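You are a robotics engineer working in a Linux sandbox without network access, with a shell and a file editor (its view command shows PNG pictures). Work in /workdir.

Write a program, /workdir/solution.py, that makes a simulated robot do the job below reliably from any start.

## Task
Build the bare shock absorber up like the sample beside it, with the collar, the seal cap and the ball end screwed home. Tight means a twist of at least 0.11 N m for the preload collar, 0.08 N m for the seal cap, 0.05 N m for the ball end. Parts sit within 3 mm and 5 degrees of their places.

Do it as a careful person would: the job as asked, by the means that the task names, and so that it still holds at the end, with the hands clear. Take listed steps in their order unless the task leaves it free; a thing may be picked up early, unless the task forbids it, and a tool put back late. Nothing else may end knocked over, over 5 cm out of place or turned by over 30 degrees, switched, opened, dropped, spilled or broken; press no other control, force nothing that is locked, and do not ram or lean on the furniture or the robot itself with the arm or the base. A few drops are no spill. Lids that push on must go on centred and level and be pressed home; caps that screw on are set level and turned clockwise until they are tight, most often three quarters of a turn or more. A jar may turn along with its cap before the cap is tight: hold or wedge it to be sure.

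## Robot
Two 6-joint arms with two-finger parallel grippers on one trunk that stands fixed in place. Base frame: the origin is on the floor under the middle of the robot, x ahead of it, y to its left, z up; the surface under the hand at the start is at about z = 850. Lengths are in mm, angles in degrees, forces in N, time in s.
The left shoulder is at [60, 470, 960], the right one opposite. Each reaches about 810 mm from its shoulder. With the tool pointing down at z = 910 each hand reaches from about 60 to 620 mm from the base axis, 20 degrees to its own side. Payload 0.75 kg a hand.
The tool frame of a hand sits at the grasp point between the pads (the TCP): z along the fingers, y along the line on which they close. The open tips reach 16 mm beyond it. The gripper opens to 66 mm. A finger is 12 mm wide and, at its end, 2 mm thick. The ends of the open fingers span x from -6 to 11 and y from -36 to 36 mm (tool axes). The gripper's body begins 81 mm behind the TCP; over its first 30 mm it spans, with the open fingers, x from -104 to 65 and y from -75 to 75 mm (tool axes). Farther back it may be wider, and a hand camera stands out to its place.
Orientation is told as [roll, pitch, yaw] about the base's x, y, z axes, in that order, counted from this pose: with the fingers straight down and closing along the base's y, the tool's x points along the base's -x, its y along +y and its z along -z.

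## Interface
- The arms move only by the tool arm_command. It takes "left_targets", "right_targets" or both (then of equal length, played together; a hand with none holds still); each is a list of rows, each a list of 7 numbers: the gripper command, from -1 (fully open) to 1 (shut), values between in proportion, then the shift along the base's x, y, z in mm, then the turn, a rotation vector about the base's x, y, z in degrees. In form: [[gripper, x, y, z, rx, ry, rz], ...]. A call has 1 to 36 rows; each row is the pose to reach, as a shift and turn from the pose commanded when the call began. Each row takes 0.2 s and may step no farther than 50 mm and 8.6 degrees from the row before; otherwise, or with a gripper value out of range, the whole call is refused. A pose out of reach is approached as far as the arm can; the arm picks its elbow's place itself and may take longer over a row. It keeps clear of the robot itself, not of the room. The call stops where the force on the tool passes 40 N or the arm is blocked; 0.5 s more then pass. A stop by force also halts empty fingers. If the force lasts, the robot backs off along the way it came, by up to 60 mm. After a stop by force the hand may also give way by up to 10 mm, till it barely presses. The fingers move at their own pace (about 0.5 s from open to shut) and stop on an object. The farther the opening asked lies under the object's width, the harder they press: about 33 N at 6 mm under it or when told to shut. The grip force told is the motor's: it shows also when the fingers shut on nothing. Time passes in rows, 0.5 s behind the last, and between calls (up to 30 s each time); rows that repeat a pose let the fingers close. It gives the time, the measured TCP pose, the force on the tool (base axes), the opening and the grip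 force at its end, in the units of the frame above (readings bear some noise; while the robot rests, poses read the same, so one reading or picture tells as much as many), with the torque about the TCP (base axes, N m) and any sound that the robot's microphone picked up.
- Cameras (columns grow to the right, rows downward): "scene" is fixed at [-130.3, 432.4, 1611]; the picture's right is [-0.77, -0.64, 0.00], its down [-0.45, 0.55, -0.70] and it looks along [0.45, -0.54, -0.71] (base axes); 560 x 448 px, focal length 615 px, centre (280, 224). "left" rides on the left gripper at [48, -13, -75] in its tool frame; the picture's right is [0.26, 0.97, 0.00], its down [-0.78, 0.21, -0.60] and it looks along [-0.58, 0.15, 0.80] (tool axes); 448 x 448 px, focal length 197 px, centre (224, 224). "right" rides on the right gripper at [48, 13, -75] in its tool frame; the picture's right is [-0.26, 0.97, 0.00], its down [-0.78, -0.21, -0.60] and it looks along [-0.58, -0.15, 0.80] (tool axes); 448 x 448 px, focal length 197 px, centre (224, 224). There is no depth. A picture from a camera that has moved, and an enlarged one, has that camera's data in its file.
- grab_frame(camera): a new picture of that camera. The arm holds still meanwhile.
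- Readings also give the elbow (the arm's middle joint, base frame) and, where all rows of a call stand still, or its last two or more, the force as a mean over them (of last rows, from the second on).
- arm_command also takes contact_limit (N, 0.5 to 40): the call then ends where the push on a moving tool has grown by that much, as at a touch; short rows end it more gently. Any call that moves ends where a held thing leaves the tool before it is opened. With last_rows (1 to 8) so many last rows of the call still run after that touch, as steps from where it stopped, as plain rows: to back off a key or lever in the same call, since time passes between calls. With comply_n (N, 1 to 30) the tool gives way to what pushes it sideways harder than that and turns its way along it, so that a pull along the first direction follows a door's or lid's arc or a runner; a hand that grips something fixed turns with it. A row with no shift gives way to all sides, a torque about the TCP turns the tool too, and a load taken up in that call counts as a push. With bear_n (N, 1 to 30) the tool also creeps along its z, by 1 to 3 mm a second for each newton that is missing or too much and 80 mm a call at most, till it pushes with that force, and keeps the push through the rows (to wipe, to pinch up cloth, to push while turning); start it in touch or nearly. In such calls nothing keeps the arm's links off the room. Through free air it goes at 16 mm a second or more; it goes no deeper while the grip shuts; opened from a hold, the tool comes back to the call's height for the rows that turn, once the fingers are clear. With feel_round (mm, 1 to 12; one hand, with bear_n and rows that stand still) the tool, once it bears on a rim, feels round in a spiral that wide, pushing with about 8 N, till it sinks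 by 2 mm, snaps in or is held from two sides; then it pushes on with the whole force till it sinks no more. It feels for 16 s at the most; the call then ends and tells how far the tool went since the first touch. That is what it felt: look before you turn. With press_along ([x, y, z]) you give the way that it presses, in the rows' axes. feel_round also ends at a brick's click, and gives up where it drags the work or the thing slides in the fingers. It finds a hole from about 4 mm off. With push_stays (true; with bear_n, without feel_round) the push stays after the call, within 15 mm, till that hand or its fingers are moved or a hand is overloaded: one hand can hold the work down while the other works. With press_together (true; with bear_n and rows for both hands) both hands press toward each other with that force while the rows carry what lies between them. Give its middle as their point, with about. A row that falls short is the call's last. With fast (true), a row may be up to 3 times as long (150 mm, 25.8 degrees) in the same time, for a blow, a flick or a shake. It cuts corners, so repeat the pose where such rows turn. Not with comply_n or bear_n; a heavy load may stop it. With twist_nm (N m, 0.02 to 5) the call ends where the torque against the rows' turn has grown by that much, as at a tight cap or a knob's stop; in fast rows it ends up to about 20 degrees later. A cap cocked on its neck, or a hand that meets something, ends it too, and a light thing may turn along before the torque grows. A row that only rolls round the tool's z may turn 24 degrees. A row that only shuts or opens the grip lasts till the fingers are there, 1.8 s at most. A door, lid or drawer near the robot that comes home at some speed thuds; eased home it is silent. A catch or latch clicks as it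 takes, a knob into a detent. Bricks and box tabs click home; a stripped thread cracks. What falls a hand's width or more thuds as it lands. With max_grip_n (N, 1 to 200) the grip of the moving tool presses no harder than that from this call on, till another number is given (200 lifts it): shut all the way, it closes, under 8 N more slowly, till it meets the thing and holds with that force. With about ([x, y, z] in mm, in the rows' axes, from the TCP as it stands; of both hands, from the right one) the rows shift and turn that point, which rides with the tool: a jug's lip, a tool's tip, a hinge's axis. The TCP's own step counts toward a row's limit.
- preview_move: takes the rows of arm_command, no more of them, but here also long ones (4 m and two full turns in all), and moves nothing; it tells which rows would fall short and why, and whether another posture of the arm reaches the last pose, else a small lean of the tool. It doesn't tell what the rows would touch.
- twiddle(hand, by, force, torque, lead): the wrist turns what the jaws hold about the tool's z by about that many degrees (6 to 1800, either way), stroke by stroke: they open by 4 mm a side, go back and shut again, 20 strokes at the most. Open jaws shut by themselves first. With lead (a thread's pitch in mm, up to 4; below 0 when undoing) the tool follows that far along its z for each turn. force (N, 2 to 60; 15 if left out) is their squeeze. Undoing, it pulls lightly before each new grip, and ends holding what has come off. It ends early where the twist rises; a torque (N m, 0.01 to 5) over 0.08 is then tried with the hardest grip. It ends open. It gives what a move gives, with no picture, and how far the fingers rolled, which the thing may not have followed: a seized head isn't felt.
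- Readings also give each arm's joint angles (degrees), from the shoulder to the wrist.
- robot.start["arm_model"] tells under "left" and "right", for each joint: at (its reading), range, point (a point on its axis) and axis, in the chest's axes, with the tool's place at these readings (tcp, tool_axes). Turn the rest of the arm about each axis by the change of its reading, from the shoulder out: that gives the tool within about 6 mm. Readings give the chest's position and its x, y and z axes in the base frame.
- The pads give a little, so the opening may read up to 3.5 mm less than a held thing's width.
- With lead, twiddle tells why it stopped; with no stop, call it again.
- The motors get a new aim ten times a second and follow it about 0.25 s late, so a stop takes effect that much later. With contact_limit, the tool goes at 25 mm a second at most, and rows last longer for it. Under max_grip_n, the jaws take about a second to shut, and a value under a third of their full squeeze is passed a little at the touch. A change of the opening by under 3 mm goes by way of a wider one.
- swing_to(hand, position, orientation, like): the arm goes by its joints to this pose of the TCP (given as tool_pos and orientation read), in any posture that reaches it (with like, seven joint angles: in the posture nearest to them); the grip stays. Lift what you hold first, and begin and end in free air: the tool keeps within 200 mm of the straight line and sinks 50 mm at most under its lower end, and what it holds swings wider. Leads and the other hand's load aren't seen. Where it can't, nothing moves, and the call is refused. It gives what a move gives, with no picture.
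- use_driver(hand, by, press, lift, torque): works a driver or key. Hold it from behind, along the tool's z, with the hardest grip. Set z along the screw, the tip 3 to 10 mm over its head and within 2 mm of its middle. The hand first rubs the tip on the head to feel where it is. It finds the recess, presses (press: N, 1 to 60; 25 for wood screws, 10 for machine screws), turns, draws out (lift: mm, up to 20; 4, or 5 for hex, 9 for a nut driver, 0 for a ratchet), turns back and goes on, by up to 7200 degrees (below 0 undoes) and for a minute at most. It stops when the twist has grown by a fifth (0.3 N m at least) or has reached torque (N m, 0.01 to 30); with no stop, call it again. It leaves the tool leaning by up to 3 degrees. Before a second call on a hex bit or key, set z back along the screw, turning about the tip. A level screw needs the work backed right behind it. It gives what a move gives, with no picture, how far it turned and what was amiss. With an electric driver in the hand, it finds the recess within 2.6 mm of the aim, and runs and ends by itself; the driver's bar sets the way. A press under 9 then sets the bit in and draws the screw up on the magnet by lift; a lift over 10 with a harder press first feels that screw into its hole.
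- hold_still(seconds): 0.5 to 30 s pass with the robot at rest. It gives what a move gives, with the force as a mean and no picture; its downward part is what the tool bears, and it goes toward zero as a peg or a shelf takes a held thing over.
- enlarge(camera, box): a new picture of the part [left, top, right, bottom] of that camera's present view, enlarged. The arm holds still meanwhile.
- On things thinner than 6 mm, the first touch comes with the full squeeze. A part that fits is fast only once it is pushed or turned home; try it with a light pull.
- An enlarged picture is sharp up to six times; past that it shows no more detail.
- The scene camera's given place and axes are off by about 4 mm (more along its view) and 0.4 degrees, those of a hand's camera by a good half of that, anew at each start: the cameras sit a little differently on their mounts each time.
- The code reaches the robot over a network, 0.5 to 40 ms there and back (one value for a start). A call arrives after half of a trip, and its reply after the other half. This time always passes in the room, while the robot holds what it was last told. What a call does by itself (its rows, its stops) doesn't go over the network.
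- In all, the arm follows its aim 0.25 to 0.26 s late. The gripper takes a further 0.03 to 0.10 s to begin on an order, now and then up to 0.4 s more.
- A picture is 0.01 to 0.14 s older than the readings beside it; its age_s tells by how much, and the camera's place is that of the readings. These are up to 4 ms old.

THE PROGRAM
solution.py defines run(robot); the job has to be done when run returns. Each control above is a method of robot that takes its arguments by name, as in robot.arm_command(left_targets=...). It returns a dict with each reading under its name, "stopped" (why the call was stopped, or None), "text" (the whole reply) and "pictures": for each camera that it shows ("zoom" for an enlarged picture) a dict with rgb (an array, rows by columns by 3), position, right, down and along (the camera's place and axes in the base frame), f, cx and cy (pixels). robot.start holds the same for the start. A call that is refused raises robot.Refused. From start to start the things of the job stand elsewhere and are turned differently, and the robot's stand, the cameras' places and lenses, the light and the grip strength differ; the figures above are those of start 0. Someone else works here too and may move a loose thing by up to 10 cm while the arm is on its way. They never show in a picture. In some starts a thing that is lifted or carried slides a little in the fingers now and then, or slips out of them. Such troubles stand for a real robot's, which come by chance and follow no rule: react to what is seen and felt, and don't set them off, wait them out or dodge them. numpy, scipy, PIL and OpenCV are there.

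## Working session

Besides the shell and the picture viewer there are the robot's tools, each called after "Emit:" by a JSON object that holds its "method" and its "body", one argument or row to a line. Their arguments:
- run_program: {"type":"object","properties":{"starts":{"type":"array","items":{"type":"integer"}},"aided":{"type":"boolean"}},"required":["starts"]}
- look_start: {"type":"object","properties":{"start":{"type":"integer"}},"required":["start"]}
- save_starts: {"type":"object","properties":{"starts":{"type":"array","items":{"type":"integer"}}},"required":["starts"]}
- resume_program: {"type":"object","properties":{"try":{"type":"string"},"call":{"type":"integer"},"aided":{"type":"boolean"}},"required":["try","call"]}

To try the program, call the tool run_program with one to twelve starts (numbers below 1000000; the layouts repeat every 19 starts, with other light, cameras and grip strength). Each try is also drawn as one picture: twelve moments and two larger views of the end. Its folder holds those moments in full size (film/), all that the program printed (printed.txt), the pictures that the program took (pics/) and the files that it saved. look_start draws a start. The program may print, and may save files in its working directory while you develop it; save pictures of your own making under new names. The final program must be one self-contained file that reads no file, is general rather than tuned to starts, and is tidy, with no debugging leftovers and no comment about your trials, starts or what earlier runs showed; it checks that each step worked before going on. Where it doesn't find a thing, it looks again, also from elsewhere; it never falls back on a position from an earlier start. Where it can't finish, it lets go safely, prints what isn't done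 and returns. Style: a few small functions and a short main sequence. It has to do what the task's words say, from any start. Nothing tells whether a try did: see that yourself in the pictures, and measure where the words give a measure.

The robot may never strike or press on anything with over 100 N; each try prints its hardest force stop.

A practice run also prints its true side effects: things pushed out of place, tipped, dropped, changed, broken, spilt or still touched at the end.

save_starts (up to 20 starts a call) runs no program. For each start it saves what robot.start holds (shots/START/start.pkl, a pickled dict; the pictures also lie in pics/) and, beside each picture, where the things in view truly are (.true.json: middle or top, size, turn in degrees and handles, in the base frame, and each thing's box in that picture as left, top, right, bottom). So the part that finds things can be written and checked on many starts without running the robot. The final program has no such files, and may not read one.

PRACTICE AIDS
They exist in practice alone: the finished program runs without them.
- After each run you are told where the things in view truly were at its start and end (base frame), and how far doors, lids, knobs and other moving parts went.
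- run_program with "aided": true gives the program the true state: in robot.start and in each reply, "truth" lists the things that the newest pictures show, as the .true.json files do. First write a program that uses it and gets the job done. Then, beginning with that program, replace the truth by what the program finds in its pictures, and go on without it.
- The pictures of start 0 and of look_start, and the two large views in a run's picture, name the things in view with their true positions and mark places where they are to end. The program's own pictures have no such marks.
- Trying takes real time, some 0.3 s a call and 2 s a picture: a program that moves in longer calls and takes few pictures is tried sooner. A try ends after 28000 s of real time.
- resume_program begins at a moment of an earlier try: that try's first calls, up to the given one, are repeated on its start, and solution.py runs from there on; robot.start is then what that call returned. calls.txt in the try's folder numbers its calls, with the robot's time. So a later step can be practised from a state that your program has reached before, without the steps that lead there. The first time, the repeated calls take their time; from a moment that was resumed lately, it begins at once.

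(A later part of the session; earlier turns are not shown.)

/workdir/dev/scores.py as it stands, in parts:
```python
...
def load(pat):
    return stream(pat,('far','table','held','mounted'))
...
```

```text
truly, at the end (base frame, mm): bump stop middle [284.0, -55.0, 855.0], turned -30.0 degrees; spacer ring middle [366.0, 216.0, 854.0], turned 7.0 degrees; shock spring middle [347.0, -111.0, 882.0], turned -43.0 degrees; spring cup middle [325.0, 133.0, 856.0], turned -15.0 degrees; preload collar middle [443.0, 49.0, 854.0], turned 83.0 degrees; seal cap middle [498.0, 243.0, 856.0], turned -156.0 degrees; ball end middle [427.0, -82.0, 864.0], turned -175.0 degrees; yellow-ringed spare front wheel middle [560.0, 50.0, 867.0], turned -90.0 degrees; truer switch middle [594.0, -46.0, 890.0], slid to 0.0 (shut 0.0, open 12.0); truing lever middle [625.0, -97.0, 1005.0], turned to -0.0 degrees (shut 0.0, open 28.0); steering wheel middle [566.0, 156.0, 1002.0], turned to 0.0 degrees (shut 0.0, open 35.0); tyre truer middle [650.0, -120.0, 910.0], turned -90.0 degrees; sanding block middle [590.0, -315.0, 865.0], turned 0.0 degrees; radio transmitter middle [610.0, 182.0, 966.0], turned -90.0 degrees; pack C connector middle [556.0, 589.0, 879.0], turned to -0.0 degrees (shut 0.0, open 40.0); charging lead plug middle [565.0, 477.0, 853.0], turned 0.0 degrees
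truly, parts that move: steering wheel turns from 0 (shut) to 35 (open) degrees: 0 at the start, 0 to 0 on the way, 0 at the end; truing lever turns from 0 (shut) to 28 (open) degrees: -0 at the start, -0 to -0 on the way, -0 at the end; steering trim knob turns from -90 (shut) to 90 (open) degrees: -0 at the start, -0 to -0 on the way, -0 at the end; transmitter power switch slides from 0 (shut) to 8 (open) mm: 0 at the start, 0 to 0 on the way, 0 at the end; truer arbor turns from 0 (shut) to 360 (open) degrees: -0 at the start, -0 to -0 on the way, -0 at the end; truer switch slides from 0 (shut) to 12 (open) mm: 0 at the start, 0 to 0 on the way, 0 at the end; pack C connector turns from 0 (shut) to 40 (open) degrees: -0 at the start, -0 to -0 on the way, -0 at the end; throttle trigger turns from 0 (shut) to 24 (open) degrees: -0 at the start, -0 to -0 on the way, -0 at the end
12 cycles

start 1001: the program ran to its end; ended at 698 s after 462 calls; force stops 0; side effects: none; picture: runs/045_start1001/film.png
truly, at the start (base frame, mm): bump stop middle [344.0, 183.0, 855.0], turned -78.0 degrees; spacer ring middle [551.0, 25.0, 854.0], turned -159.0 degrees; shock spring middle [414.0, -116.0, 882.0], turned 151.0 degrees; spring cup middle [420.0, 421.0, 856.0], turned 11.0 degrees; preload collar middle [545.0, 120.0, 854.0], turned 49.0 degrees; seal cap middle [390.0, 300.0, 856.0], turned -150.0 degrees; ball end middle [341.0, 143.0, 864.0], turned 174.0 degrees; steering wheel middle [616.0, 306.0, 1002.0], turned to 0.0 degrees (shut 0.0, open 35.0); steering trim knob middle [657.0, 318.0, 1043.0], turned to -0.0 degrees (shut -90.0, open 90.0); yellow-ringed spare front wheel middle [610.0, 200.0, 867.0], turned -90.0 degrees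; truing lever middle [676.0, 53.0, 1005.0], turned to -0.0 degrees (shut 0.0, open 28.0); radio transmitter middle [660.0, 332.0, 966.0], turned -90.0 degrees; truer switch middle [644.0, 104.0, 890.0], slid to 0.0 (shut 0.0, open 12.0)
truly, at the end (base frame, mm): bump stop middle [335.0, 50.0, 855.0], turned 121.0 degrees; spacer ring middle [551.0, 25.0, 854.0], turned -159.0 degrees; shock spring middle [414.0, -116.0, 882.0], turned 151.0 degrees; spring cup middle [420.0, 421.0, 856.0], turned 11.0 degrees; preload collar middle [545.0, 120.0, 854.0], turned 49.0 degrees; seal cap middle [390.0, 300.0, 856.0], turned -150.0 degrees; ball end middle [341.0, 143.0, 864.0], turned 174.0 degrees; yellow-ringed spare front wheel middle [610.0, 200.0, 867.0], turned -90.0 degrees; truer switch middle [644.0, 104.0, 890.0], slid to 0.0 (shut 0.0, open 12.0); truer arbor middle [683.0, 30.0, 920.0], turned to -0.0 degrees (shut 0.0, open 360.0); truing lever middle [676.0, 53.0, 1005.0], turned to -0.0 degrees (shut 0.0, open 28.0); sanding block middle [640.0, -165.0, 865.0], turned 0.0 degrees; tyre truer middle [700.0, 30.0, 910.0], turned -90.0 degrees; steering wheel middle [616.0, 306.0, 1002.0], turned to 0.0 degrees (shut 0.0, open 35.0); dusting brush middle [720.0, -100.0, 858.0], turned 0.0 degrees; radio transmitter middle [660.0, 332.0, 966.0], turned -90.0 degrees
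truly, parts that move: steering wheel turns from 0 (shut) to 35 (open) degrees: 0 at the start, 0 to 0 on the way, 0 at the end; steering trim knob turns from -90 (shut) to 90 (open) degrees: -0 at the start, -0 to -0 on the way, -0 at the end; truing lever turns from 0 (shut) to 28 (open) degrees: -0 at the start, -0 to -0 on the way, -0 at the end; truer switch slides from 0 (shut) to 12 (open) mm: 0 at the start, 0 to 0 on the way, 0 at the end; truer arbor turns from 0 (shut) to 360 (open) degrees: -0 at the start, -0 to -0 on the way, -0 at the end; transmitter power switch slides from 0 (shut) to 8 (open) mm: 0 at the start, 0 to 0 on the way, 0 at the end; throttle trigger turns from 0 (shut) to 24 (open) degrees: -0 at the start, -0 to -0 on the way, -0 at the end
12 cycles

start 1009: the program ran to its end; ended at 603 s after 414 calls; force stops 0; side effects: none; picture: runs/045_start1009/film.png
truly, at the start (base frame, mm): bump stop middle [258.0, -80.0, 855.0], turned 163.0 degrees; spacer ring middle [257.0, 258.0, 854.0], turned 47.0 degrees; shock spring middle [430.0, 164.0, 882.0], turned -54.0 degrees; spring cup middle [347.0, 25.0, 856.0], turned -132.0 degrees; preload collar middle [346.0, -62.0, 854.0], turned -23.0 degrees; seal cap middle [350.0, 365.0, 856.0], turned 43.0 degrees; ball end middle [227.0, -26.0, 864.0], turned -144.0 degrees; steering wheel middle [516.0, 306.0, 1002.0], turned to 0.0 degrees (shut 0.0, open 35.0); steering trim knob middle [557.0, 318.0, 1043.0], turned to -0.0 degrees (shut -90.0, open 90.0); transmitter power switch middle [557.0, 367.0, 1042.0], slid to 0.0 (shut 0.0, open 8.0); yellow-ringed spare front wheel middle [510.0, 200.0, 867.0], turned -90.0 degrees; truing lever middle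 [576.0, 53.0, 1005.0], turned to -0.0 degrees (shut 0.0, open 28.0); radio transmitter middle [560.0, 332.0, 966.0], turned -90.0 degrees; sanding block middle [540.0, -165.0, 865.0], turned 0.0 degrees; truer arbor middle [583.0, 30.0, 920.0], turned to -0.0 degrees (shut 0.0, open 360.0); tyre truer middle [600.0, 30.0, 910.0], turned -90.0 degrees
truly, at the end (base frame, mm): bump stop middle [233.0, 142.0, 855.0], turned 44.0 degrees; spacer ring middle [257.0, 258.0, 854.0], turned 47.0 degrees; shock spring middle [430.0, 164.0, 882.0], turned -54.0 degrees; spring cup middle [347.0, 25.0, 856.0], turned -132.0 degrees; preload collar middle [346.0, -62.0, 854.0], turned -23.0 degrees; seal cap middle [350.0, 365.0, 856.0], turned 43.0 degrees; ball end middle [227.0, -26.0, 864.0], turned -144.0 degrees; yellow-ringed spare front wheel middle [510.0, 200.0, 867.0], turned -90.0 degrees; truer switch middle [544.0, 104.0, 890.0], slid to 0.0 (shut 0.0, open 12.0); steering wheel middle [516.0, 306.0, 1002.0], turned to 0.0 degrees (shut 0.0, open 35.0); truer arbor middle [583.0, 30.0, 920.0], turned to -0.0 degrees (shut 0.0, open 360.0); truing lever middle [576.0, 53.0, 1005.0], turned to -0.0 degrees (shut 0.0, open 28.0); radio transmitter middle [560.0, 332.0, 966.0], turned -90.0 degrees; tyre truer middle [600.0, 30.0, 910.0], turned -90.0 degrees; steering trim knob middle [557.0, 318.0, 1043.0], turned to -0.0 degrees (shut -90.0, open 90.0); sanding block middle [540.0, -165.0, 865.0], turned 0.0 degrees
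truly, parts that move: steering wheel turns from 0 (shut) to 35 (open) degrees: 0 at the start, 0 to 0 on the way, 0 at the end; steering trim knob turns from -90 (shut) to 90 (open) degrees: -0 at the start, -0 to -0 on the way, -0 at the end; transmitter power switch slides from 0 (shut) to 8 (open) mm: 0 at the start, 0 to 0 on the way, 0 at the end; truing lever turns from 0 (shut) to 28 (open) degrees: -0 at the start, -0 to -0 on the way, -0 at the end; truer arbor turns from 0 (shut) to 360 (open) degrees: -0 at the start, -0 to -0 on the way, -0 at the end; pack C connector turns from 0 (shut) to 40 (open) degrees: -0 at the start, -0 to -0 on the way, -0 at the end; truer switch slides from 0 (shut) to 12 (open) mm: 0 at the start, 0 to 0 on the way, 0 at the end; throttle trigger turns from 0 (shut) to 24 (open) degrees: -0 at the start, -0 to -0 on the way, -0 at the end
12 cycles

start 4101: the program ran to its end; ended at 731 s after 483 calls; force stops 0; side effects: none; picture: runs/045_start4101/film.png
truly, at the start (base frame, mm): bump stop middle [290.0, 71.0, 855.0], turned 8.0 degrees; spacer ring middle [425.0, 304.0, 854.0], turned -8.0 degrees; shock spring middle [360.0, -146.0, 882.0], turned 12.0 degrees; spring cup middle [493.0, -44.0, 856.0], turned 166.0 degrees; preload collar middle [444.0, -99.0, 854.0], turned 136.0 degrees; seal cap middle [455.0, 99.0, 856.0], turned -82.0 degrees; ball end middle [317.0, -214.0, 864.0], turned -86.0 degrees; steering wheel middle [566.0, 156.0, 1002.0], turned to 0.0 degrees (shut 0.0, open 35.0); steering trim knob middle [607.0, 168.0, 1043.0], turned to -0.0 degrees (shut -90.0, open 90.0); truing lever middle [626.0, -97.0, 1005.0], turned to -0.0 degrees (shut 0.0, open 28.0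); yellow-ringed spare front wheel middle [560.0, 50.0, 867.0], turned -90.0 degrees; transmitter power switch middle [607.0, 217.0, 1042.0], slid to 0.0 (shut 0.0, open 8.0); radio transmitter middle [610.0, 182.0, 966.0], turned -90.0 degrees; truer arbor middle [633.0, -120.0, 920.0], turned to -0.0 degrees (shut 0.0, open 360.0); truer switch middle [594.0, -46.0, 890.0], slid to 0.0 (shut 0.0, open 12.0); sanding block middle [590.0, -315.0, 865.0], turned 0.0 degrees
truly, at the end (base frame, mm): bump stop middle [284.0, -58.0, 855.0], turned -76.0 degrees; spacer ring middle [425.0, 304.0, 854.0], turned -8.0 degrees; shock spring middle [360.0, -146.0, 882.0], turned 12.0 degrees; spring cup middle [493.0, -44.0, 856.0], turned 166.0 degrees; preload collar middle [444.0, -99.0, 854.0], turned 136.0 degrees; seal cap middle [455.0, 99.0, 856.0], turned -82.0 degrees; ball end middle [317.0, -214.0, 864.0], turned -86.0 degrees; yellow-ringed spare front wheel middle [560.0, 50.0, 867.0], turned -90.0 degrees; truer switch middle [594.0, -46.0, 890.0], slid to 0.0 (shut 0.0, open 12.0); truer arbor middle [633.0, -120.0, 920.0], turned to -0.0 degrees (shut 0.0, open 360.0); truing lever middle [626.0, -97.0, 1005.0], turned to -0.0 degrees (shut 0.0, open 28.0); steering wheel middle [566.0, 156.0, 1002.0], turned to 0.0 degrees (shut 0.0, open 35.0); tyre truer middle [650.0, -120.0, 910.0], turned -90.0 degrees; sanding block middle [590.0, -315.0, 865.0], turned 0.0 degrees; radio transmitter middle [610.0, 182.0, 966.0], turned -90.0 degrees; battery pack middle [556.0, 603.0, 869.0], turned -90.0 degrees
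truly, parts that move: steering wheel turns from 0 (shut) to 35 (open) degrees: 0 at the start, 0 to 0 on the way, 0 at the end; steering trim knob turns from -90 (shut) to 90 (open) degrees: -0 at the start, -0 to -0 on the way, -0 at the end; truing lever turns from 0 (shut) to 28 (open) degrees: -0 at the start, -0 to -0 on the way, -0 at the end; transmitter power switch slides from 0 (shut) to 8 (open) mm: 0 at the start, 0 to 0 on the way, 0 at the end; truer arbor turns from 0 (shut) to 360 (open) degrees: -0 at the start, -0 to -0 on the way, -0 at the end; truer switch slides from 0 (shut) to 12 (open) mm: 0 at the start, 0 to 0 on the way, 0 at the end; throttle trigger turns from 0 (shut) to 24 (open) degrees: -0 at the start, -0 to -0 on the way, -0 at the end
12 cycles

start 4102: the program ran to its end; ended at 728 s after 406 calls; force stops 0; side effects: none; picture: runs/045_start4102/film.png
truly, at the start (base frame, mm): bump stop middle [301.0, -17.0, 855.0], turned 10.0 degrees; spacer ring middle [319.0, 224.0, 854.0], turned 50.0 degrees; shock spring middle [449.0, -94.0, 882.0], turned 95.0 degrees; spring cup middle [306.0, 326.0, 856.0], turned -15.0 degrees; preload collar middle [397.0, -159.0, 854.0], turned -66.0 degrees; seal cap middle [476.0, 92.0, 856.0], turned -174.0 degrees; ball end middle [296.0, -135.0, 864.0], turned -165.0 degrees; steering wheel middle [566.0, 156.0, 1002.0], turned to 0.0 degrees (shut 0.0, open 35.0); steering trim knob middle [607.0, 168.0, 1043.0], turned to -0.0 degrees (shut -90.0, open 90.0); transmitter power switch middle [607.0, 217.0, 1042.0], slid to 0.0 (shut 0.0, open 8.0); yellow-ringed spare front wheel middle [560.0, 50.0, 867.0], turned -90.0 degrees; truing lever middle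 [626.0, -97.0, 1005.0], turned to -0.0 degrees (shut 0.0, open 28.0); radio transmitter middle [610.0, 182.0, 966.0], turned -90.0 degrees; truer switch middle [594.0, -46.0, 890.0], slid to 0.0 (shut 0.0, open 12.0); truer arbor middle [633.0, -120.0, 920.0], turned to -0.0 degrees (shut 0.0, open 360.0); sanding block middle [590.0, -315.0, 865.0], turned 0.0 degrees
truly, at the end (base frame, mm): bump stop middle [401.0, -116.0, 857.0], turned 39.0 degrees; spacer ring middle [319.0, 224.0, 854.0], turned 50.0 degrees; shock spring middle [449.0, -94.0, 882.0], turned 95.0 degrees; spring cup middle [306.0, 326.0, 856.0], turned -15.0 degrees; preload collar middle [397.0, -159.0, 854.0], turned -66.0 degrees; seal cap middle [476.0, 92.0, 856.0], turned -174.0 degrees; ball end middle [293.0, -160.0, 855.0], turned 180.0 degrees; transmitter power switch middle [607.0, 217.0, 1042.0], slid to 0.0 (shut 0.0, open 8.0); steering wheel middle [566.0, 156.0, 1002.0], turned to 0.0 degrees (shut 0.0, open 35.0); steering trim knob middle [607.0, 168.0, 1043.0], turned to -0.0 degrees (shut -90.0, open 90.0); radio transmitter middle [610.0, 182.0, 966.0], turned -90.0 degrees; charging lead plug middle [565.0, 477.0, 853.0], turned 0.0 degrees; red charging lead middle [623.0, 385.0, 853.0]; black charging lead middle [626.0, 392.0, 854.0]; yellow-ringed spare front wheel middle [560.0, 50.0, 867.0], turned -90.0 degrees; pack C connector middle [556.0, 589.0, 879.0], turned to -0.0 degrees (shut 0.0, open 40.0)
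truly, parts that move: steering wheel turns from 0 (shut) to 35 (open) degrees: 0 at the start, 0 to 0 on the way, 0 at the end; steering trim knob turns from -90 (shut) to 90 (open) degrees: -0 at the start, -0 to -0 on the way, -0 at the end; transmitter power switch slides from 0 (shut) to 8 (open) mm: 0 at the start, 0 to 0 on the way, 0 at the end; truing lever turns from 0 (shut) to 28 (open) degrees: -0 at the start, -0 to -0 on the way, -0 at the end; truer switch slides from 0 (shut) to 12 (open) mm: 0 at the start, 0 to 0 on the way, 0 at the end; truer arbor turns from 0 (shut) to 360 (open) degrees: -0 at the start, -0 to -0 on the way, -0 at the end; pack C connector turns from 0 (shut) to 40 (open) degrees: -0 at the start, -0 to -0 on the way, -0 at the end; throttle trigger turns from 0 (shut) to 24 (open) degrees: -0 at the start, -0 to -0 on the way, -0 at the end
lost
9 cycles

start 4103: the program ran to its end; ended at 648 s after 423 calls; force stops 0; side effects: none; picture: runs/045_start4103/film.png
truly, at the start (base frame, mm): bump stop middle [459.0, 240.0, 855.0], turned -88.0 degrees; spacer ring middle [310.0, 289.0, 854.0], turned -135.0 degrees; shock spring middle [428.0, -94.0, 882.0], turned -179.0 degrees; spring cup middle [501.0, 126.0, 856.0], turned 90.0 degrees; preload collar middle [480.0, -56.0, 854.0], turned -84.0 degrees; seal cap middle [349.0, 350.0, 856.0], turned 126.0 degrees; ball end middle [330.0, 28.0, 864.0], turned 68.0 degrees; steering wheel middle [566.0, 306.0, 1002.0], turned to 0.0 degrees (shut 0.0, open 35.0); steering trim knob middle [607.0, 318.0, 1043.0], turned to -0.0 degrees (shut -90.0, open 90.0); truing lever middle [626.0, 53.0, 1005.0], turned to -0.0 degrees (shut 0.0,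 open 28.0); transmitter power switch middle [607.0, 367.0, 1042.0], slid to 0.0 (shut 0.0, open 8.0); yellow-ringed spare front wheel middle [560.0, 200.0, 867.0], turned -90.0 degrees; radio transmitter middle [610.0, 332.0, 966.0], turned -90.0 degrees; sanding block middle [590.0, -165.0, 865.0], turned 0.0 degrees; truer arbor middle [633.0, 30.0, 920.0], turned to -0.0 degrees (shut 0.0, open 360.0)
truly, at the end (base frame, mm): bump stop middle [285.0, 94.0, 855.0], turned -1.0 degrees; spacer ring middle [310.0, 289.0, 854.0], turned -135.0 degrees; shock spring middle [428.0, -94.0, 882.0], turned -179.0 degrees; spring cup middle [501.0, 126.0, 856.0], turned 90.0 degrees; preload collar middle [480.0, -56.0, 854.0], turned -84.0 degrees; seal cap middle [349.0, 350.0, 856.0], turned 126.0 degrees; ball end middle [330.0, 28.0, 864.0], turned 68.0 degrees; yellow-ringed spare front wheel middle [560.0, 200.0, 867.0], turned -90.0 degrees; truer arbor middle [633.0, 30.0, 920.0], turned to -0.0 degrees (shut 0.0, open 360.0); truing lever middle [626.0, 53.0, 1005.0], turned to -0.0 degrees (shut 0.0, open 28.0); tyre truer middle [650.0, 30.0, 910.0], turned -90.0 degrees; steering wheel middle [566.0, 306.0, 1002.0], turned to 0.0 degrees (shut 0.0, open 35.0); radio transmitter middle [610.0, 332.0, 966.0], turned -90.0 degrees; steering trim knob middle [607.0, 318.0, 1043.0], turned to -0.0 degrees (shut -90.0, open 90.0); dusting brush middle [670.0, -100.0, 858.0], turned 0.0 degrees
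truly, parts that move: steering wheel turns from 0 (shut) to 35 (open) degrees: 0 at the start, 0 to 0 on the way, 0 at the end; steering trim knob turns from -90 (shut) to 90 (open) degrees: -0 at the start, -0 to -0 on the way, -0 at the end; truing lever turns from 0 (shut) to 28 (open) degrees: -0 at the start, -0 to -0 on the way, -0 at the end; transmitter power switch slides from 0 (shut) to 8 (open) mm: 0 at the start, 0 to 0 on the way, 0 at the end; truer arbor turns from 0 (shut) to 360 (open) degrees: -0 at the start, -0 to -0 on the way, -0 at the end; truer switch slides from 0 (shut) to 12 (open) mm: 0 at the start, 0 to 0 on the way, 0 at the end; throttle trigger turns from 0 (shut) to 24 (open) degrees: -0 at the start, -0 to -0 on the way, -0 at the end
12 cycles

start 4104: the program ran to its end; ended at 738 s after 474 calls; force stops 0; side effects: none; picture: runs/045_start4104/film.png
truly, at the start (base frame, mm): bump stop middle [318.0, 212.0, 855.0], turned -156.0 degrees; spacer ring middle [440.0, -35.0, 854.0], turned -117.0 degrees; shock spring middle [343.0, -65.0, 882.0], turned 111.0 degrees; spring cup middle [265.0, 91.0, 856.0], turned 45.0 degrees; preload collar middle [333.0, -165.0, 854.0], turned -164.0 degrees; seal cap middle [371.0, 226.0, 856.0], turned -62.0 degrees; ball end middle [236.0, 40.0, 864.0], turned -93.0 degrees; steering wheel middle [516.0, 206.0, 1002.0], turned to 0.0 degrees (shut 0.0, open 35.0); steering trim knob middle [557.0, 218.0, 1043.0], turned to -0.0 degrees (shut -90.0, open 90.0); transmitter power switch middle [557.0, 267.0, 1042.0], slid to 0.0 (shut 0.0, open 8.0); radio transmitter middle [560.0, 232.0, 966.0], turned -90.0 degrees; truing lever middle [575.0, -47.0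, 1005.0], turned to -0.0 degrees (shut 0.0, open 28.0); yellow-ringed spare front wheel middle [510.0, 100.0, 867.0], turned -90.0 degrees; truer switch middle [544.0, 4.0, 890.0], slid to 0.0 (shut 0.0, open 12.0); truer arbor middle [583.0, -70.0, 920.0], turned to -0.0 degrees (shut 0.0, open 360.0); sanding block middle [540.0, -265.0, 865.0], turned 0.0 degrees
truly, at the end (base frame, mm): bump stop middle [234.0, -50.0, 855.0], turned 62.0 degrees; spacer ring middle [440.0, -35.0, 854.0], turned -117.0 degrees; shock spring middle [343.0, -65.0, 882.0], turned 111.0 degrees; spring cup middle [265.0, 91.0, 856.0], turned 45.0 degrees; preload collar middle [333.0, -165.0, 854.0], turned -164.0 degrees; seal cap middle [371.0, 226.0, 856.0], turned -62.0 degrees; ball end middle [236.0, 40.0, 864.0], turned -93.0 degrees; yellow-ringed spare front wheel middle [510.0, 100.0, 867.0], turned -90.0 degrees; truer switch middle [544.0, 4.0, 890.0], slid to 0.0 (shut 0.0, open 12.0); truer arbor middle [583.0, -70.0, 920.0], turned to -0.0 degrees (shut 0.0, open 360.0); truing lever middle [575.0, -47.0, 1005.0], turned to -0.0 degrees (shut 0.0, open 28.0); sanding block middle [540.0, -265.0, 865.0], turned 0.0 degrees; tyre truer middle [600.0, -70.0, 910.0], turned -90.0 degrees; steering wheel middle [516.0, 206.0, 1002.0], turned to 0.0 degrees (shut 0.0, open 35.0); dusting brush middle [620.0, -200.0, 858.0], turned 0.0 degrees; radio transmitter middle [560.0, 232.0, 966.0], turned -90.0 degrees
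truly, parts that move: steering wheel turns from 0 (shut) to 35 (open) degrees: 0 at the start, 0 to 0 on the way, 0 at the end; steering trim knob turns from -90 (shut) to 90 (open) degrees: -0 at the start, -0 to -0 on the way, -0 at the end; transmitter power switch slides from 0 (shut) to 8 (open) mm: 0 at the start, 0 to 0 on the way, 0 at the end; truing lever turns from 0 (shut) to 28 (open) degrees: -0 at the start, -0 to -0 on the way, -0 at the end; truer switch slides from 0 (shut) to 12 (open) mm: 0 at the start, 0 to 0 on the way, 0 at the end; truer arbor turns from 0 (shut) to 360 (open) degrees: -0 at the start, -0 to -0 on the way, -0 at the end; throttle trigger turns from 0 (shut) to 24 (open) degrees: -0 at the start, -0 to -0 on the way, -0 at the end
12 cycles

start 4105: the program ran to its end; ended at 570 s after 374 calls; force stops 0; side effects: none; picture: runs/045_start4105/film.png
truly, at the start (base frame, mm): bump stop middle [261.0, -11.0, 855.0], turned 86.0 degrees; spacer ring middle [408.0, 206.0, 854.0], turned -52.0 degrees; shock spring middle [387.0, 80.0, 882.0], turned -138.0 degrees; spring cup middle [405.0, 414.0, 856.0], turned 103.0 degrees; preload collar middle [446.0, 13.0, 854.0], turned 142.0 degrees; seal cap middle [266.0, 276.0, 856.0], turned -91.0 degrees; ball end middle [311.0, 53.0, 864.0], turned -110.0 degrees; steering wheel middle [516.0, 306.0, 1002.0], turned to 0.0 degrees (shut 0.0, open 35.0); steering trim knob middle [557.0, 318.0, 1043.0], turned to -0.0 degrees (shut -90.0, open 90.0); transmitter power switch middle [557.0, 367.0, 1042.0], slid to 0.0 (shut 0.0, open 8.0); yellow-ringed spare front wheel middle [510.0, 200.0, 867.0], turned -90.0 degrees; truing lever middle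 [576.0, 53.0, 1005.0], turned to -0.0 degrees (shut 0.0, open 28.0); radio transmitter middle [560.0, 332.0, 966.0], turned -90.0 degrees; truer switch middle [544.0, 104.0, 890.0], slid to 0.0 (shut 0.0, open 12.0); sanding block middle [540.0, -165.0, 865.0], turned 0.0 degrees; truer arbor middle [583.0, 30.0, 920.0], turned to -0.0 degrees (shut 0.0, open 360.0)
truly, at the end (base frame, mm): bump stop middle [235.0, 141.0, 855.0], turned -125.0 degrees; spacer ring middle [408.0, 206.0, 854.0], turned -52.0 degrees; shock spring middle [387.0, 80.0, 882.0], turned -138.0 degrees; spring cup middle [405.0, 414.0, 856.0], turned 103.0 degrees; preload collar middle [446.0, 13.0, 854.0], turned 142.0 degrees; seal cap middle [266.0, 276.0, 856.0], turned -91.0 degrees; ball end middle [311.0, 53.0, 864.0], turned -110.0 degrees; yellow-ringed spare front wheel middle [510.0, 200.0, 867.0], turned -90.0 degrees; truer switch middle [544.0, 104.0, 890.0], slid to 0.0 (shut 0.0, open 12.0); steering wheel middle [516.0, 306.0, 1002.0], turned to 0.0 degrees (shut 0.0, open 35.0); truer arbor middle [583.0, 30.0, 920.0], turned to -0.0 degrees (shut 0.0, open 360.0); truing lever middle [576.0, 53.0, 1005.0], turned to -0.0 degrees (shut 0.0, open 28.0); radio transmitter middle [560.0, 332.0, 966.0], turned -90.0 degrees; tyre truer middle [600.0, 30.0, 910.0], turned -90.0 degrees; steering trim knob middle [557.0, 318.0, 1043.0], turned to -0.0 degrees (shut -90.0, open 90.0); transmitter power switch middle [557.0, 367.0, 1042.0], slid to 0.0 (shut 0.0, open 8.0)
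truly, parts that move: steering wheel turns from 0 (shut) to 35 (open) degrees: 0 at the start, 0 to 0 on the way, 0 at the end; steering trim knob turns from -90 (shut) to 90 (open) degrees: -0 at the start, -0 to -0 on the way, -0 at the end; transmitter power switch slides from 0 (shut) to 8 (open) mm: 0 at the start, 0 to 0 on the way, 0 at the end; truing lever turns from 0 (shut) to 28 (open) degrees: -0 at the start, -0 to -0 on the way, -0 at the end; truer switch slides from 0 (shut) to 12 (open) mm: 0 at the start, 0 to 0 on the way, 0 at the end; truer arbor turns from 0 (shut) to 360 (open) degrees: -0 at the start, -0 to -0 on the way, -0 at the end
12 cycles

start 4106: the program ran to its end; ended at 695 s after 473 calls; force stops 0; side effects: none; picture: runs/045_start4106/film.png
truly, at the start (base frame, mm): bump stop middle [258.0, -80.0, 855.0], turned 163.0 degrees; spacer ring middle [257.0, 258.0, 854.0], turned 47.0 degrees; shock spring middle [430.0, 165.0, 882.0], turned -54.0 degrees; spring cup middle [347.0, 25.0, 856.0], turned -132.0 degrees; preload collar middle [346.0, -62.0, 854.0], turned -23.0 degrees; seal cap middle [350.0, 365.0, 856.0], turned 43.0 degrees; ball end middle [227.0, -26.0, 864.0], turned -144.0 degrees; steering wheel middle [516.0, 306.0, 1002.0], turned to 0.0 degrees (shut 0.0, open 35.0); steering trim knob middle [557.0, 318.0, 1043.0], turned to -0.0 degrees (shut -90.0, open 90.0); transmitter power switch middle [557.0, 367.0, 1042.0], slid to 0.0 (shut 0.0, open 8.0); yellow-ringed spare front wheel middle [510.0, 200.0, 867.0], turned -90.0 degrees; truing lever middle [576.0, 53.0, 1005.0], turned to -0.0 degrees (shut 0.0, open 28.0); radio transmitter middle [560.0, 332.0, 966.0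], turned -90.0 degrees; truer switch middle [544.0, 104.0, 890.0], slid to 0.0 (shut 0.0, open 12.0); sanding block middle [540.0, -165.0, 865.0], turned 0.0 degrees; truer arbor middle [583.0, 30.0, 920.0], turned to -0.0 degrees (shut 0.0, open 360.0)
truly, at the end (base frame, mm): bump stop middle [235.0, 140.0, 855.0], turned 148.0 degrees; spacer ring middle [257.0, 258.0, 854.0], turned 47.0 degrees; shock spring middle [430.0, 165.0, 882.0], turned -54.0 degrees; spring cup middle [347.0, 25.0, 856.0], turned -132.0 degrees; preload collar middle [346.0, -62.0, 854.0], turned -23.0 degrees; seal cap middle [350.0, 365.0, 856.0], turned 43.0 degrees; ball end middle [227.0, -26.0, 864.0], turned -144.0 degrees; yellow-ringed spare front wheel middle [510.0, 200.0, 867.0], turned -90.0 degrees; truer switch middle [544.0, 104.0, 890.0], slid to 0.0 (shut 0.0, open 12.0); steering wheel middle [516.0, 306.0, 1002.0], turned to 0.0 degrees (shut 0.0, open 35.0); truer arbor middle [583.0, 30.0, 920.0], turned to -0.0 degrees (shut 0.0, open 360.0); truing lever middle [576.0, 53.0, 1005.0], turned to -0.0 degrees (shut 0.0, open 28.0); radio transmitter middle [560.0, 332.0, 966.0], turned -90.0 degrees; tyre truer middle [600.0, 30.0, 910.0], turned -90.0 degrees; steering trim knob middle [557.0, 318.0, 1043.0], turned to -0.0 degrees (shut -90.0, open 90.0); transmitter power switch middle [557.0, 367.0, 1042.0], slid to 0.0 (shut 0.0, open 8.0)
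truly, parts that move: steering wheel turns from 0 (shut) to 35 (open) degrees: 0 at the start, 0 to 0 on the way, 0 at the end; steering trim knob turns from -90 (shut) to 90 (open) degrees: -0 at the start, -0 to -0 on the way, -0 at the end; transmitter power switch slides from 0 (shut) to 8 (open) mm: 0 at the start, 0 to 0 on the way, 0 at the end; truing lever turns from 0 (shut) to 28 (open) degrees: -0 at the start, -0 to -0 on the way, -0 at the end; truer switch slides from 0 (shut) to 12 (open) mm: 0 at the start, 0 to 0 on the way, 0 at the end; truer arbor turns from 0 (shut) to 360 (open) degrees: -0 at the start, -0 to -0 on the way, -0 at the end; throttle trigger turns from 0 (shut) to 24 (open) degrees: -0 at the start, -0 to -0 on the way, -0 at the end
12 cycles
```

```bash
cd /workdir; cp solution_cand1.py solution.py; cat > dev/recs.py <<'E'
import glob,json,sys,numpy as np
from collections import Counter
np.set_printoptions(precision=1,suppress=True,linewidth=200)
R=[dict(r,s=f.split('/')[-2][9:],k=k) for f in sorted(glob.glob(f'/workdir/runs/{sys.argv[1]}_*/recs.json')) for k,r in enumerate(json.load(open(f)))]
for h in sorted({r['hold'] for r in R}):
    A=[r for r in R if r['hold']==h]
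    print('hold',h,len(A),Counter((r['out'],r.get('err','')[-45:],r.get('err2','')[-30:]) for r in A))
    for k in ('tilt','tip','w','z'): print('  ',k,np.percentile([r[k] for r in A if k in r],[0,5,25,50,75,90,95,100]))
for r in R:
    if r['out']!='ok' or 'err2' in r or r.get('tilt',0)>5: print({k:(v[-50:] if isinstance(v,str) else v) for k,v in r.items()})
E
python3 dev/recs.py 045
```

```text
hold 5.4 71 Counter({('ok', '', ''): 62, ('carry', 'the bump stop has tilted between the fingers', ''): 4, ('take', 'the bump stop does not show under the hand', ''): 2, ('carry', 'l; the commanded pose is now the measured one', ''): 1, ('threading', 'the bump stop does not go down', ''): 1, ('take', 'no hand gets at the bump stop', ''): 1})
   tilt [ 0.   0.1  0.2  1.   1.7  4.2  5.8 15. ]
   tip [-0.8 -0.1  0.9  1.5  2.2  2.8  3.1  5.7]
   w [12.  12.1 12.2 12.3 12.7 12.9 13.  13.4]
   z [0.3 1.1 2.  3.1 4.  5.2 5.9 7.2]
hold 7.2 70 Counter({('ok', '', ''): 65, ('take', 'the bump stop does not show under the hand', ''): 3, ('carry', 'the bump stop has tilted between the fingers', ''): 2})
   tilt [0.1 0.2 0.6 1.3 1.9 2.9 3.7 7.2]
   tip [-0.6  0.1  1.1  2.4  3.2  4.2  4.8  5.8]
   w [12.  12.  12.2 12.2 12.5 12.8 12.9 13. ]
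   z [0.5 1.3 2.5 3.8 4.8 5.9 6.2 7.2]
{'hold': 7.2, 'lean': 0, 'lies': False, 'out': 'take', 'err': 'the bump stop does not show under the hand', 's': '1001', 'k': 9}
{'hold': 7.2, 'lean': -8, 'lies': False, 'out': 'take', 'err': 'the bump stop does not show under the hand', 's': '1009', 'k': 1}
{'hold': 7.2, 'lean': 0, 'lies': False, 'out': 'carry', 'w': 13.0, 'z': 4.6, 'tilt': 6.0, 'tip': 2.9, 'grip': [4.9, 0.5, 21.0], 'err': 'the bump stop has tilted between the fingers', 's': '3003', 'k': 2}
{'hold': 5.4, 'lean': -8, 'lies': False, 'out': 'carry', 'w': 13.3, 'z': 3.9, 'err': 'e tool; the commanded pose is now the measured one', 's': '4102', 'k': 8}
{'hold': 5.4, 'lean': 16, 'lies': False, 'out': 'take', 'err': 'the bump stop does not show under the hand', 's': '4103', 'k': 0}
{'hold': 5.4, 'lean': -16, 'lies': False, 'out': 'carry', 'w': 12.9, 'z': 3.1, 'tilt': 15.0, 'tip': 5.2, 'grip': [0.3, 1.4, 23.8], 'err': 'the bump stop has tilted between the fingers', 's': '4103', 'k': 7}
{'hold': 5.4, 'lean': 8, 'lies': False, 'out': 'carry', 'w': 12.9, 'z': 6.0, 'tilt': 6.3, 'tip': 3.0, 'grip': [5.1, -0.4, 21.5], 'err': 'the bump stop has tilted between the fingers', 's': '4103', 'k': 8}
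{'hold': 5.4, 'lean': -8, 'lies': False, 'out': 'take', 'err': 'the bump stop does not show under the hand', 's': '4104', 'k': 8}
{'hold': 5.4, 'lean': 0, 'lies': False, 'out': 'threading', 'w': 12.9, 'z': 1.3, 'tilt': 0.9, 'tip': 2.0, 'grip': [2.3, 0.2, 20.2], 'err': 'the bump stop does not go down', 's': '4104', 'k': 11}
{'hold': 7.2, 'lean': 8, 'lies': False, 'out': 'take', 'err': 'the bump stop does not show under the hand', 's': '4105', 'k': 1}
{'hold': 5.4, 'lean': 16, 'lies': False, 'out': 'carry', 'w': 13.0, 'z': 3.4, 'tilt': 8.8, 'tip': 5.7, 'grip': [8.3, 0.9, 24.0], 'err': 'the bump stop has tilted between the fingers', 's': '4105', 'k': 4}
{'hold': 7.2, 'lean': 0, 'lies': False, 'out': 'carry', 'w': 12.5, 'z': 4.7, 'tilt': 7.2, 'tip': 3.1, 'grip': [4.0, -0.3, 21.3], 'err': 'the bump stop has tilted between the fingers', 's': '4106', 'k': 9}
{'hold': 5.4, 'lean': -16, 'lies': False, 'out': 'carry', 'w': 13.4, 'z': 2.0, 'tilt': 8.1, 'tip': 0.0, 'grip': [0.7, -0.3, 18.8], 'err': 'the bump stop has tilted between the fingers', 's': '5002', 'k': 4}
{'hold': 5.4, 'lean': 8, 'lies': False, 'out': 'take', 'err': 'no hand gets at the bump stop', 's': '5011', 'k': 0}
```

```bash
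cd /workdir; grep -n "held thing left" -B16 -A75 runs/045_start4102/log.txt | grep -v "TROUBLE in" | cut -c1-230
```

```text
406- 510.2     like 0.91 colour 0.92 ok [ 297.05 -133.45  849.8 ] spin 13 true [296.0, -135.0, 864.0] yaw -165.0 tilt 0 age 0
407- 510.2    likely spacer ring [(0.89, [340.0, 73.0]), (0.9, [339.0, -52.0])]
408- 510.2    likely seal cap [(0.75, [336.0, 75.0]), (0.86, [336.0, 35.0])]
409- 510.2    likely spring cup [(0.56, [395.0, -156.0]), (0.8, [240.0, -150.0])]
410- 510.2  [100] far spring cup share 0.41 off [ 0.73 -1.1   0.16 -0.02 -0.03  0.  ] doubt [2.  2.  0.4 0.2 0.2 0.1]
411- 510.2     like 0.49 colour 0.38 NO [ 395.73 -157.59  850.16] spin 0 true [306.0, 326.0, 856.0] yaw -15.0 tilt 0 age 0
412- 510.2    likely bump stop [(0.29, [285.0, -52.0])]
413- 510.2  [101] far bump stop share 0.40 off [-0.55 -1.17 -0.08  0.02 -0.05  0.  ] doubt [2.  2.  0.4 0.2 0.2 0.1]
414- 510.2     like 0.74 colour 1.00 ok [284.46 -53.66 849.92] spin 0 true [283.0, -55.0, 855.0] yaw 36.0 tilt 0 age 0
415- 510.2 GRASP bump stop right yaw 100 lean -8 direct True lies False tilt 90
416- 523.5  [102] table bump stop share 0.81 off [ 1.4   0.9  -1.54  0.01  0.01 -0.  ] doubt [3.  3.  1.5 0.2 0.2 0.1]
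417- 523.5     like 0.83 colour 1.00 ok [285.86 -52.76 848.46] spin 0 true [283.0, -55.0, 855.0] yaw 36.0 tilt 0 age 0
418- 525.3   settled [0.73 0.19 1.15]
419- 529.0   settled [-0.6   0.26 -2.42]
420- 531.1   open 0 r tips [-90.17 -31.25   3.64] tilt 8.1 F [-0. -1.  0.] w 13.8 g 8.7
421- 532.1   open 0 r tips [-90.73 -32.55   3.88] tilt 8.5 F [-2. -6. -0.] w 13.3 g 33.1
422: 533.4    call 359 arm_command stopped: stopped in row 4 (right hand): the held thing left the tool; the commanded pose is now the measured one ['stopped in row 4 (right hand): the held thing left the tool; the commanded pose 
425- 534.4   open 0 r tips [-89.01 -28.8   65.7 ] tilt 8.5 F [1. 1. 3.] w 0.0 g 26.1 part [-88.63 -30.9   60.28]
426: 534.4 REC {'hold': 5.4, 'lean': -8, 'lies': False, 'out': 'carry', 'w': 13.3, 'z': 3.9, 'err': '): the held thing left the tool; the commanded pose is now the measured one'}
427- 543.3 SCAN left [307.  22. 850.]
428- 558.9 SCAN right [ 306. -158.  850.]
429- 558.9    likely bump stop [(0.55, [403.0, -113.0])]
430- 558.9  [103] far bump stop share 0.28 off [-0.2  -0.21 -0.   -0.   -0.01  0.  ] doubt [2.  2.  0.4 0.2 0.2 0.1]
431- 558.9     like 0.31 colour 1.00 NO [ 403.28 -112.81  850.  ] spin 0 true [401.0, -116.0, 857.0] yaw 39.0 tilt 115 age 0
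432- 558.9    likely bump stop [(0.54, [406.0, -116.0]), (0.55, [406.0, -109.0])]
433- 558.9  [104] far bump stop share 0.37 off [ 0.35  1.39  0.12  4.4   2.51 -0.01] doubt [2.  2.  2.  6.  6.  0.1]
434- 558.9     like 0.40 colour 0.81 NO [ 404.6  -117.01  856.85] spin 99 true [401.0, -116.0, 857.0] yaw 39.0 tilt 115 age 0
435- 558.9  [105] far bump stop share 0.39 off [ 1.11 -0.34  2.7  -6.57 -2.    0.  ] doubt [2.  2.  2.  6.  6.  0.1]
436- 558.9     like 0.33 colour 0.81 NO [ 403.92 -111.34  856.09] spin -95 true [401.0, -116.0, 857.0] yaw 39.0 tilt 115 age 0
437- 574.9 SCAN left [308. 202. 850.]
438- 587.6 SCAN right [ 306. -338.  850.]
439- 599.9 SCAN left [309. 382. 850.]
440- 611.2 SCAN left [477.  22. 850.]
441- 611.2    likely bump stop [(0.68, [402.0, -112.0])]
442- 611.2    likely bump stop [(0.61, [399.0, -113.0]), (0.62, [398.0, -112.0])]
443- 625.2 SCAN right [ 476. -158.  850.]
444- 625.2    likely bump stop [(0.7, [401.0, -113.0])]
445- 625.2    likely bump stop [(0.62, [407.0, -111.0]), (0.62, [407.0, -110.0])]
446- 639.7 SCAN left [478. 202. 850.]
447- 652.1 SCAN right [ 476. -338.  850.]
448- 666.1 SCAN left [479. 382. 850.]
449- 680.7 SCAN right [387. -78. 850.]
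450- 680.7    likely bump stop [(0.61, [404.0, -114.0])]
451- 680.7    likely bump stop [(0.54, [406.0, -116.0]), (0.56, [405.0, -117.0])]
452- 680.7  [106] far bump stop share 0.44 off [-0.79  0.28 -1.01  2.49  8.37 -0.02] doubt [2.  2.  2.  6.  6.  0.1]
453- 680.7     like 0.35 colour 0.88 NO [ 406.57 -117.29  857.99] spin 96 true [401.0, -116.0, 857.0] yaw 39.0 tilt 115 age 0
454- 680.7  [107] far bump stop share 0.38 off [  -0.31   -1.3     9.77 -177.33    0.06   12.98] doubt [2.  2.  2.  6.  6.  0.1]
455- 680.7     like 0.37 colour 1.00 NO [ 400.04 -108.77  857.51] spin -43 true [401.0, -116.0, 857.0] yaw 39.0 tilt 115 age 0
456- 697.2 SCAN left [388. 132. 850.]
457- 712.2 SCAN right [ 386. -278.  850.]
458- 727.5 SCAN left [389. 312. 850.]
```

```bash
cd /workdir; ls runs/045_start4102/pics | grep png | tail -42 | tr '\n' ' '; echo; tail -70 runs/045_start4102/calls.txt | sed 's/ s arm_command/ a/; s/ s enlarge/ E/' | tr '\n' ';'
```

```text
321_zoom.png 327_zoom.png 328_zoom.png 329_zoom.png 331_zoom.png 332_zoom.png 352_zoom.png 353_zoom.png 354_zoom.png 355_zoom.png 356_zoom.png 359_zoom.png 367_zoom.png 368_zoom.png 369_zoom.png 372_zoom.png 373_zoom.png 385_zoom.png 386_zoom.png 387_zoom.png 388_zoom.png 389_zoom.png 393_zoom.png 405_zoom.png 409_zoom.png 410_zoom.png 411_zoom.png 412_zoom.png 415_zoom.png 419_zoom.png 422_zoom.png 424_zoom.png 428_zoom.png 431_zoom.png 434_zoom.png 438_zoom.png 441_zoom.png 442_zoom.png 443_zoom.png 446_zoom.png 450_zoom.png 453_zoom.png 
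337 499.4 a;338 502.9 a;339 503.9 a;340 504.8 a;341 505.9 a;342 509.0 a;343 510.2 a;344 510.2 E;345 510.5 E;346 515.4 E;347 517.3 E;348 517.8 E;349 521.8 a;350 523.5 a;351 523.5 E;352 525.3 a;353 526.2 a;354 527.1 a;355 528.1 a;356 529.0 a;357 531.1 a;358 532.1 a;359 533.4 a;360 534.4 a;361 539.5 a;362 543.3 a;363 543.3 E;364 555.4 a;365 558.9 a;366 559.0 E;367 559.3 E;368 567.8 E;369 568.3 E;370 572.1 a;371 574.9 a;372 575.0 E;373 584.5 a;374 587.6 a;375 587.6 E;376 597.6 a;377 599.9 a;378 599.9 E;379 611.2 a;380 611.2 E;381 622.0 a;382 625.2 a;383 625.2 E;384 636.4 a;385 639.7 a;386 639.7 E;387 649.5 a;388 652.1 a;389 652.1 E;390 663.4 a;391 666.1 a;392 666.1 E;393 677.1 a;394 680.7 a;395 680.7 E;396 689.1 E;397 689.8 E;398 693.8 a;399 697.2 a;400 697.2 E;401 709.7 a;402 712.2 a;403 712.3 E;404 725.1 a;405 727.5 a;406 727.5 E;
```

```bash
cd /workdir; ls; ls src; cat mk.sh mkvis.sh; wc -l solution.py; diff solution.py solution_cand1.py && echo same
```

```text
dev
mk.sh
mkvis.sh
pics
runs
shots
solution.py
solution_027.py
solution_032.py
solution_cand1.py
src
src_bak22
src_bak24
src_bak26
src_bak29
src_bak31
src_bak32
src_bak37
src_bak_cand1
src_v1
start0
a_geometry.py
b_shapes.py
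c_vision.py
d_arm.py
e_plan.py
exp1.py
exp10.py
exp11.py
exp12.py
exp13.py
exp14.py
exp2.py
exp3.py
exp4.py
exp5.py
exp6.py
exp7.py
exp8.py
exp9.py
f_bench.py
g_see.py
h_job.py
run.py
z_dev.py
#!/bin/bash
cd /workdir; cat src/a_geometry.py src/b_shapes.py src/c_vision.py src/d_arm.py src/e_plan.py src/f_bench.py src/g_see.py src/h_job.py src/z_dev.py "$@" > solution.py; python3 -c "import solution"
cd /workdir; cat src/a_geometry.py src/b_shapes.py src/c_vision.py src/d_arm.py src/e_plan.py src/f_bench.py src/g_see.py src/h_job.py > dev/vis.py
1414 solution.py
same
```

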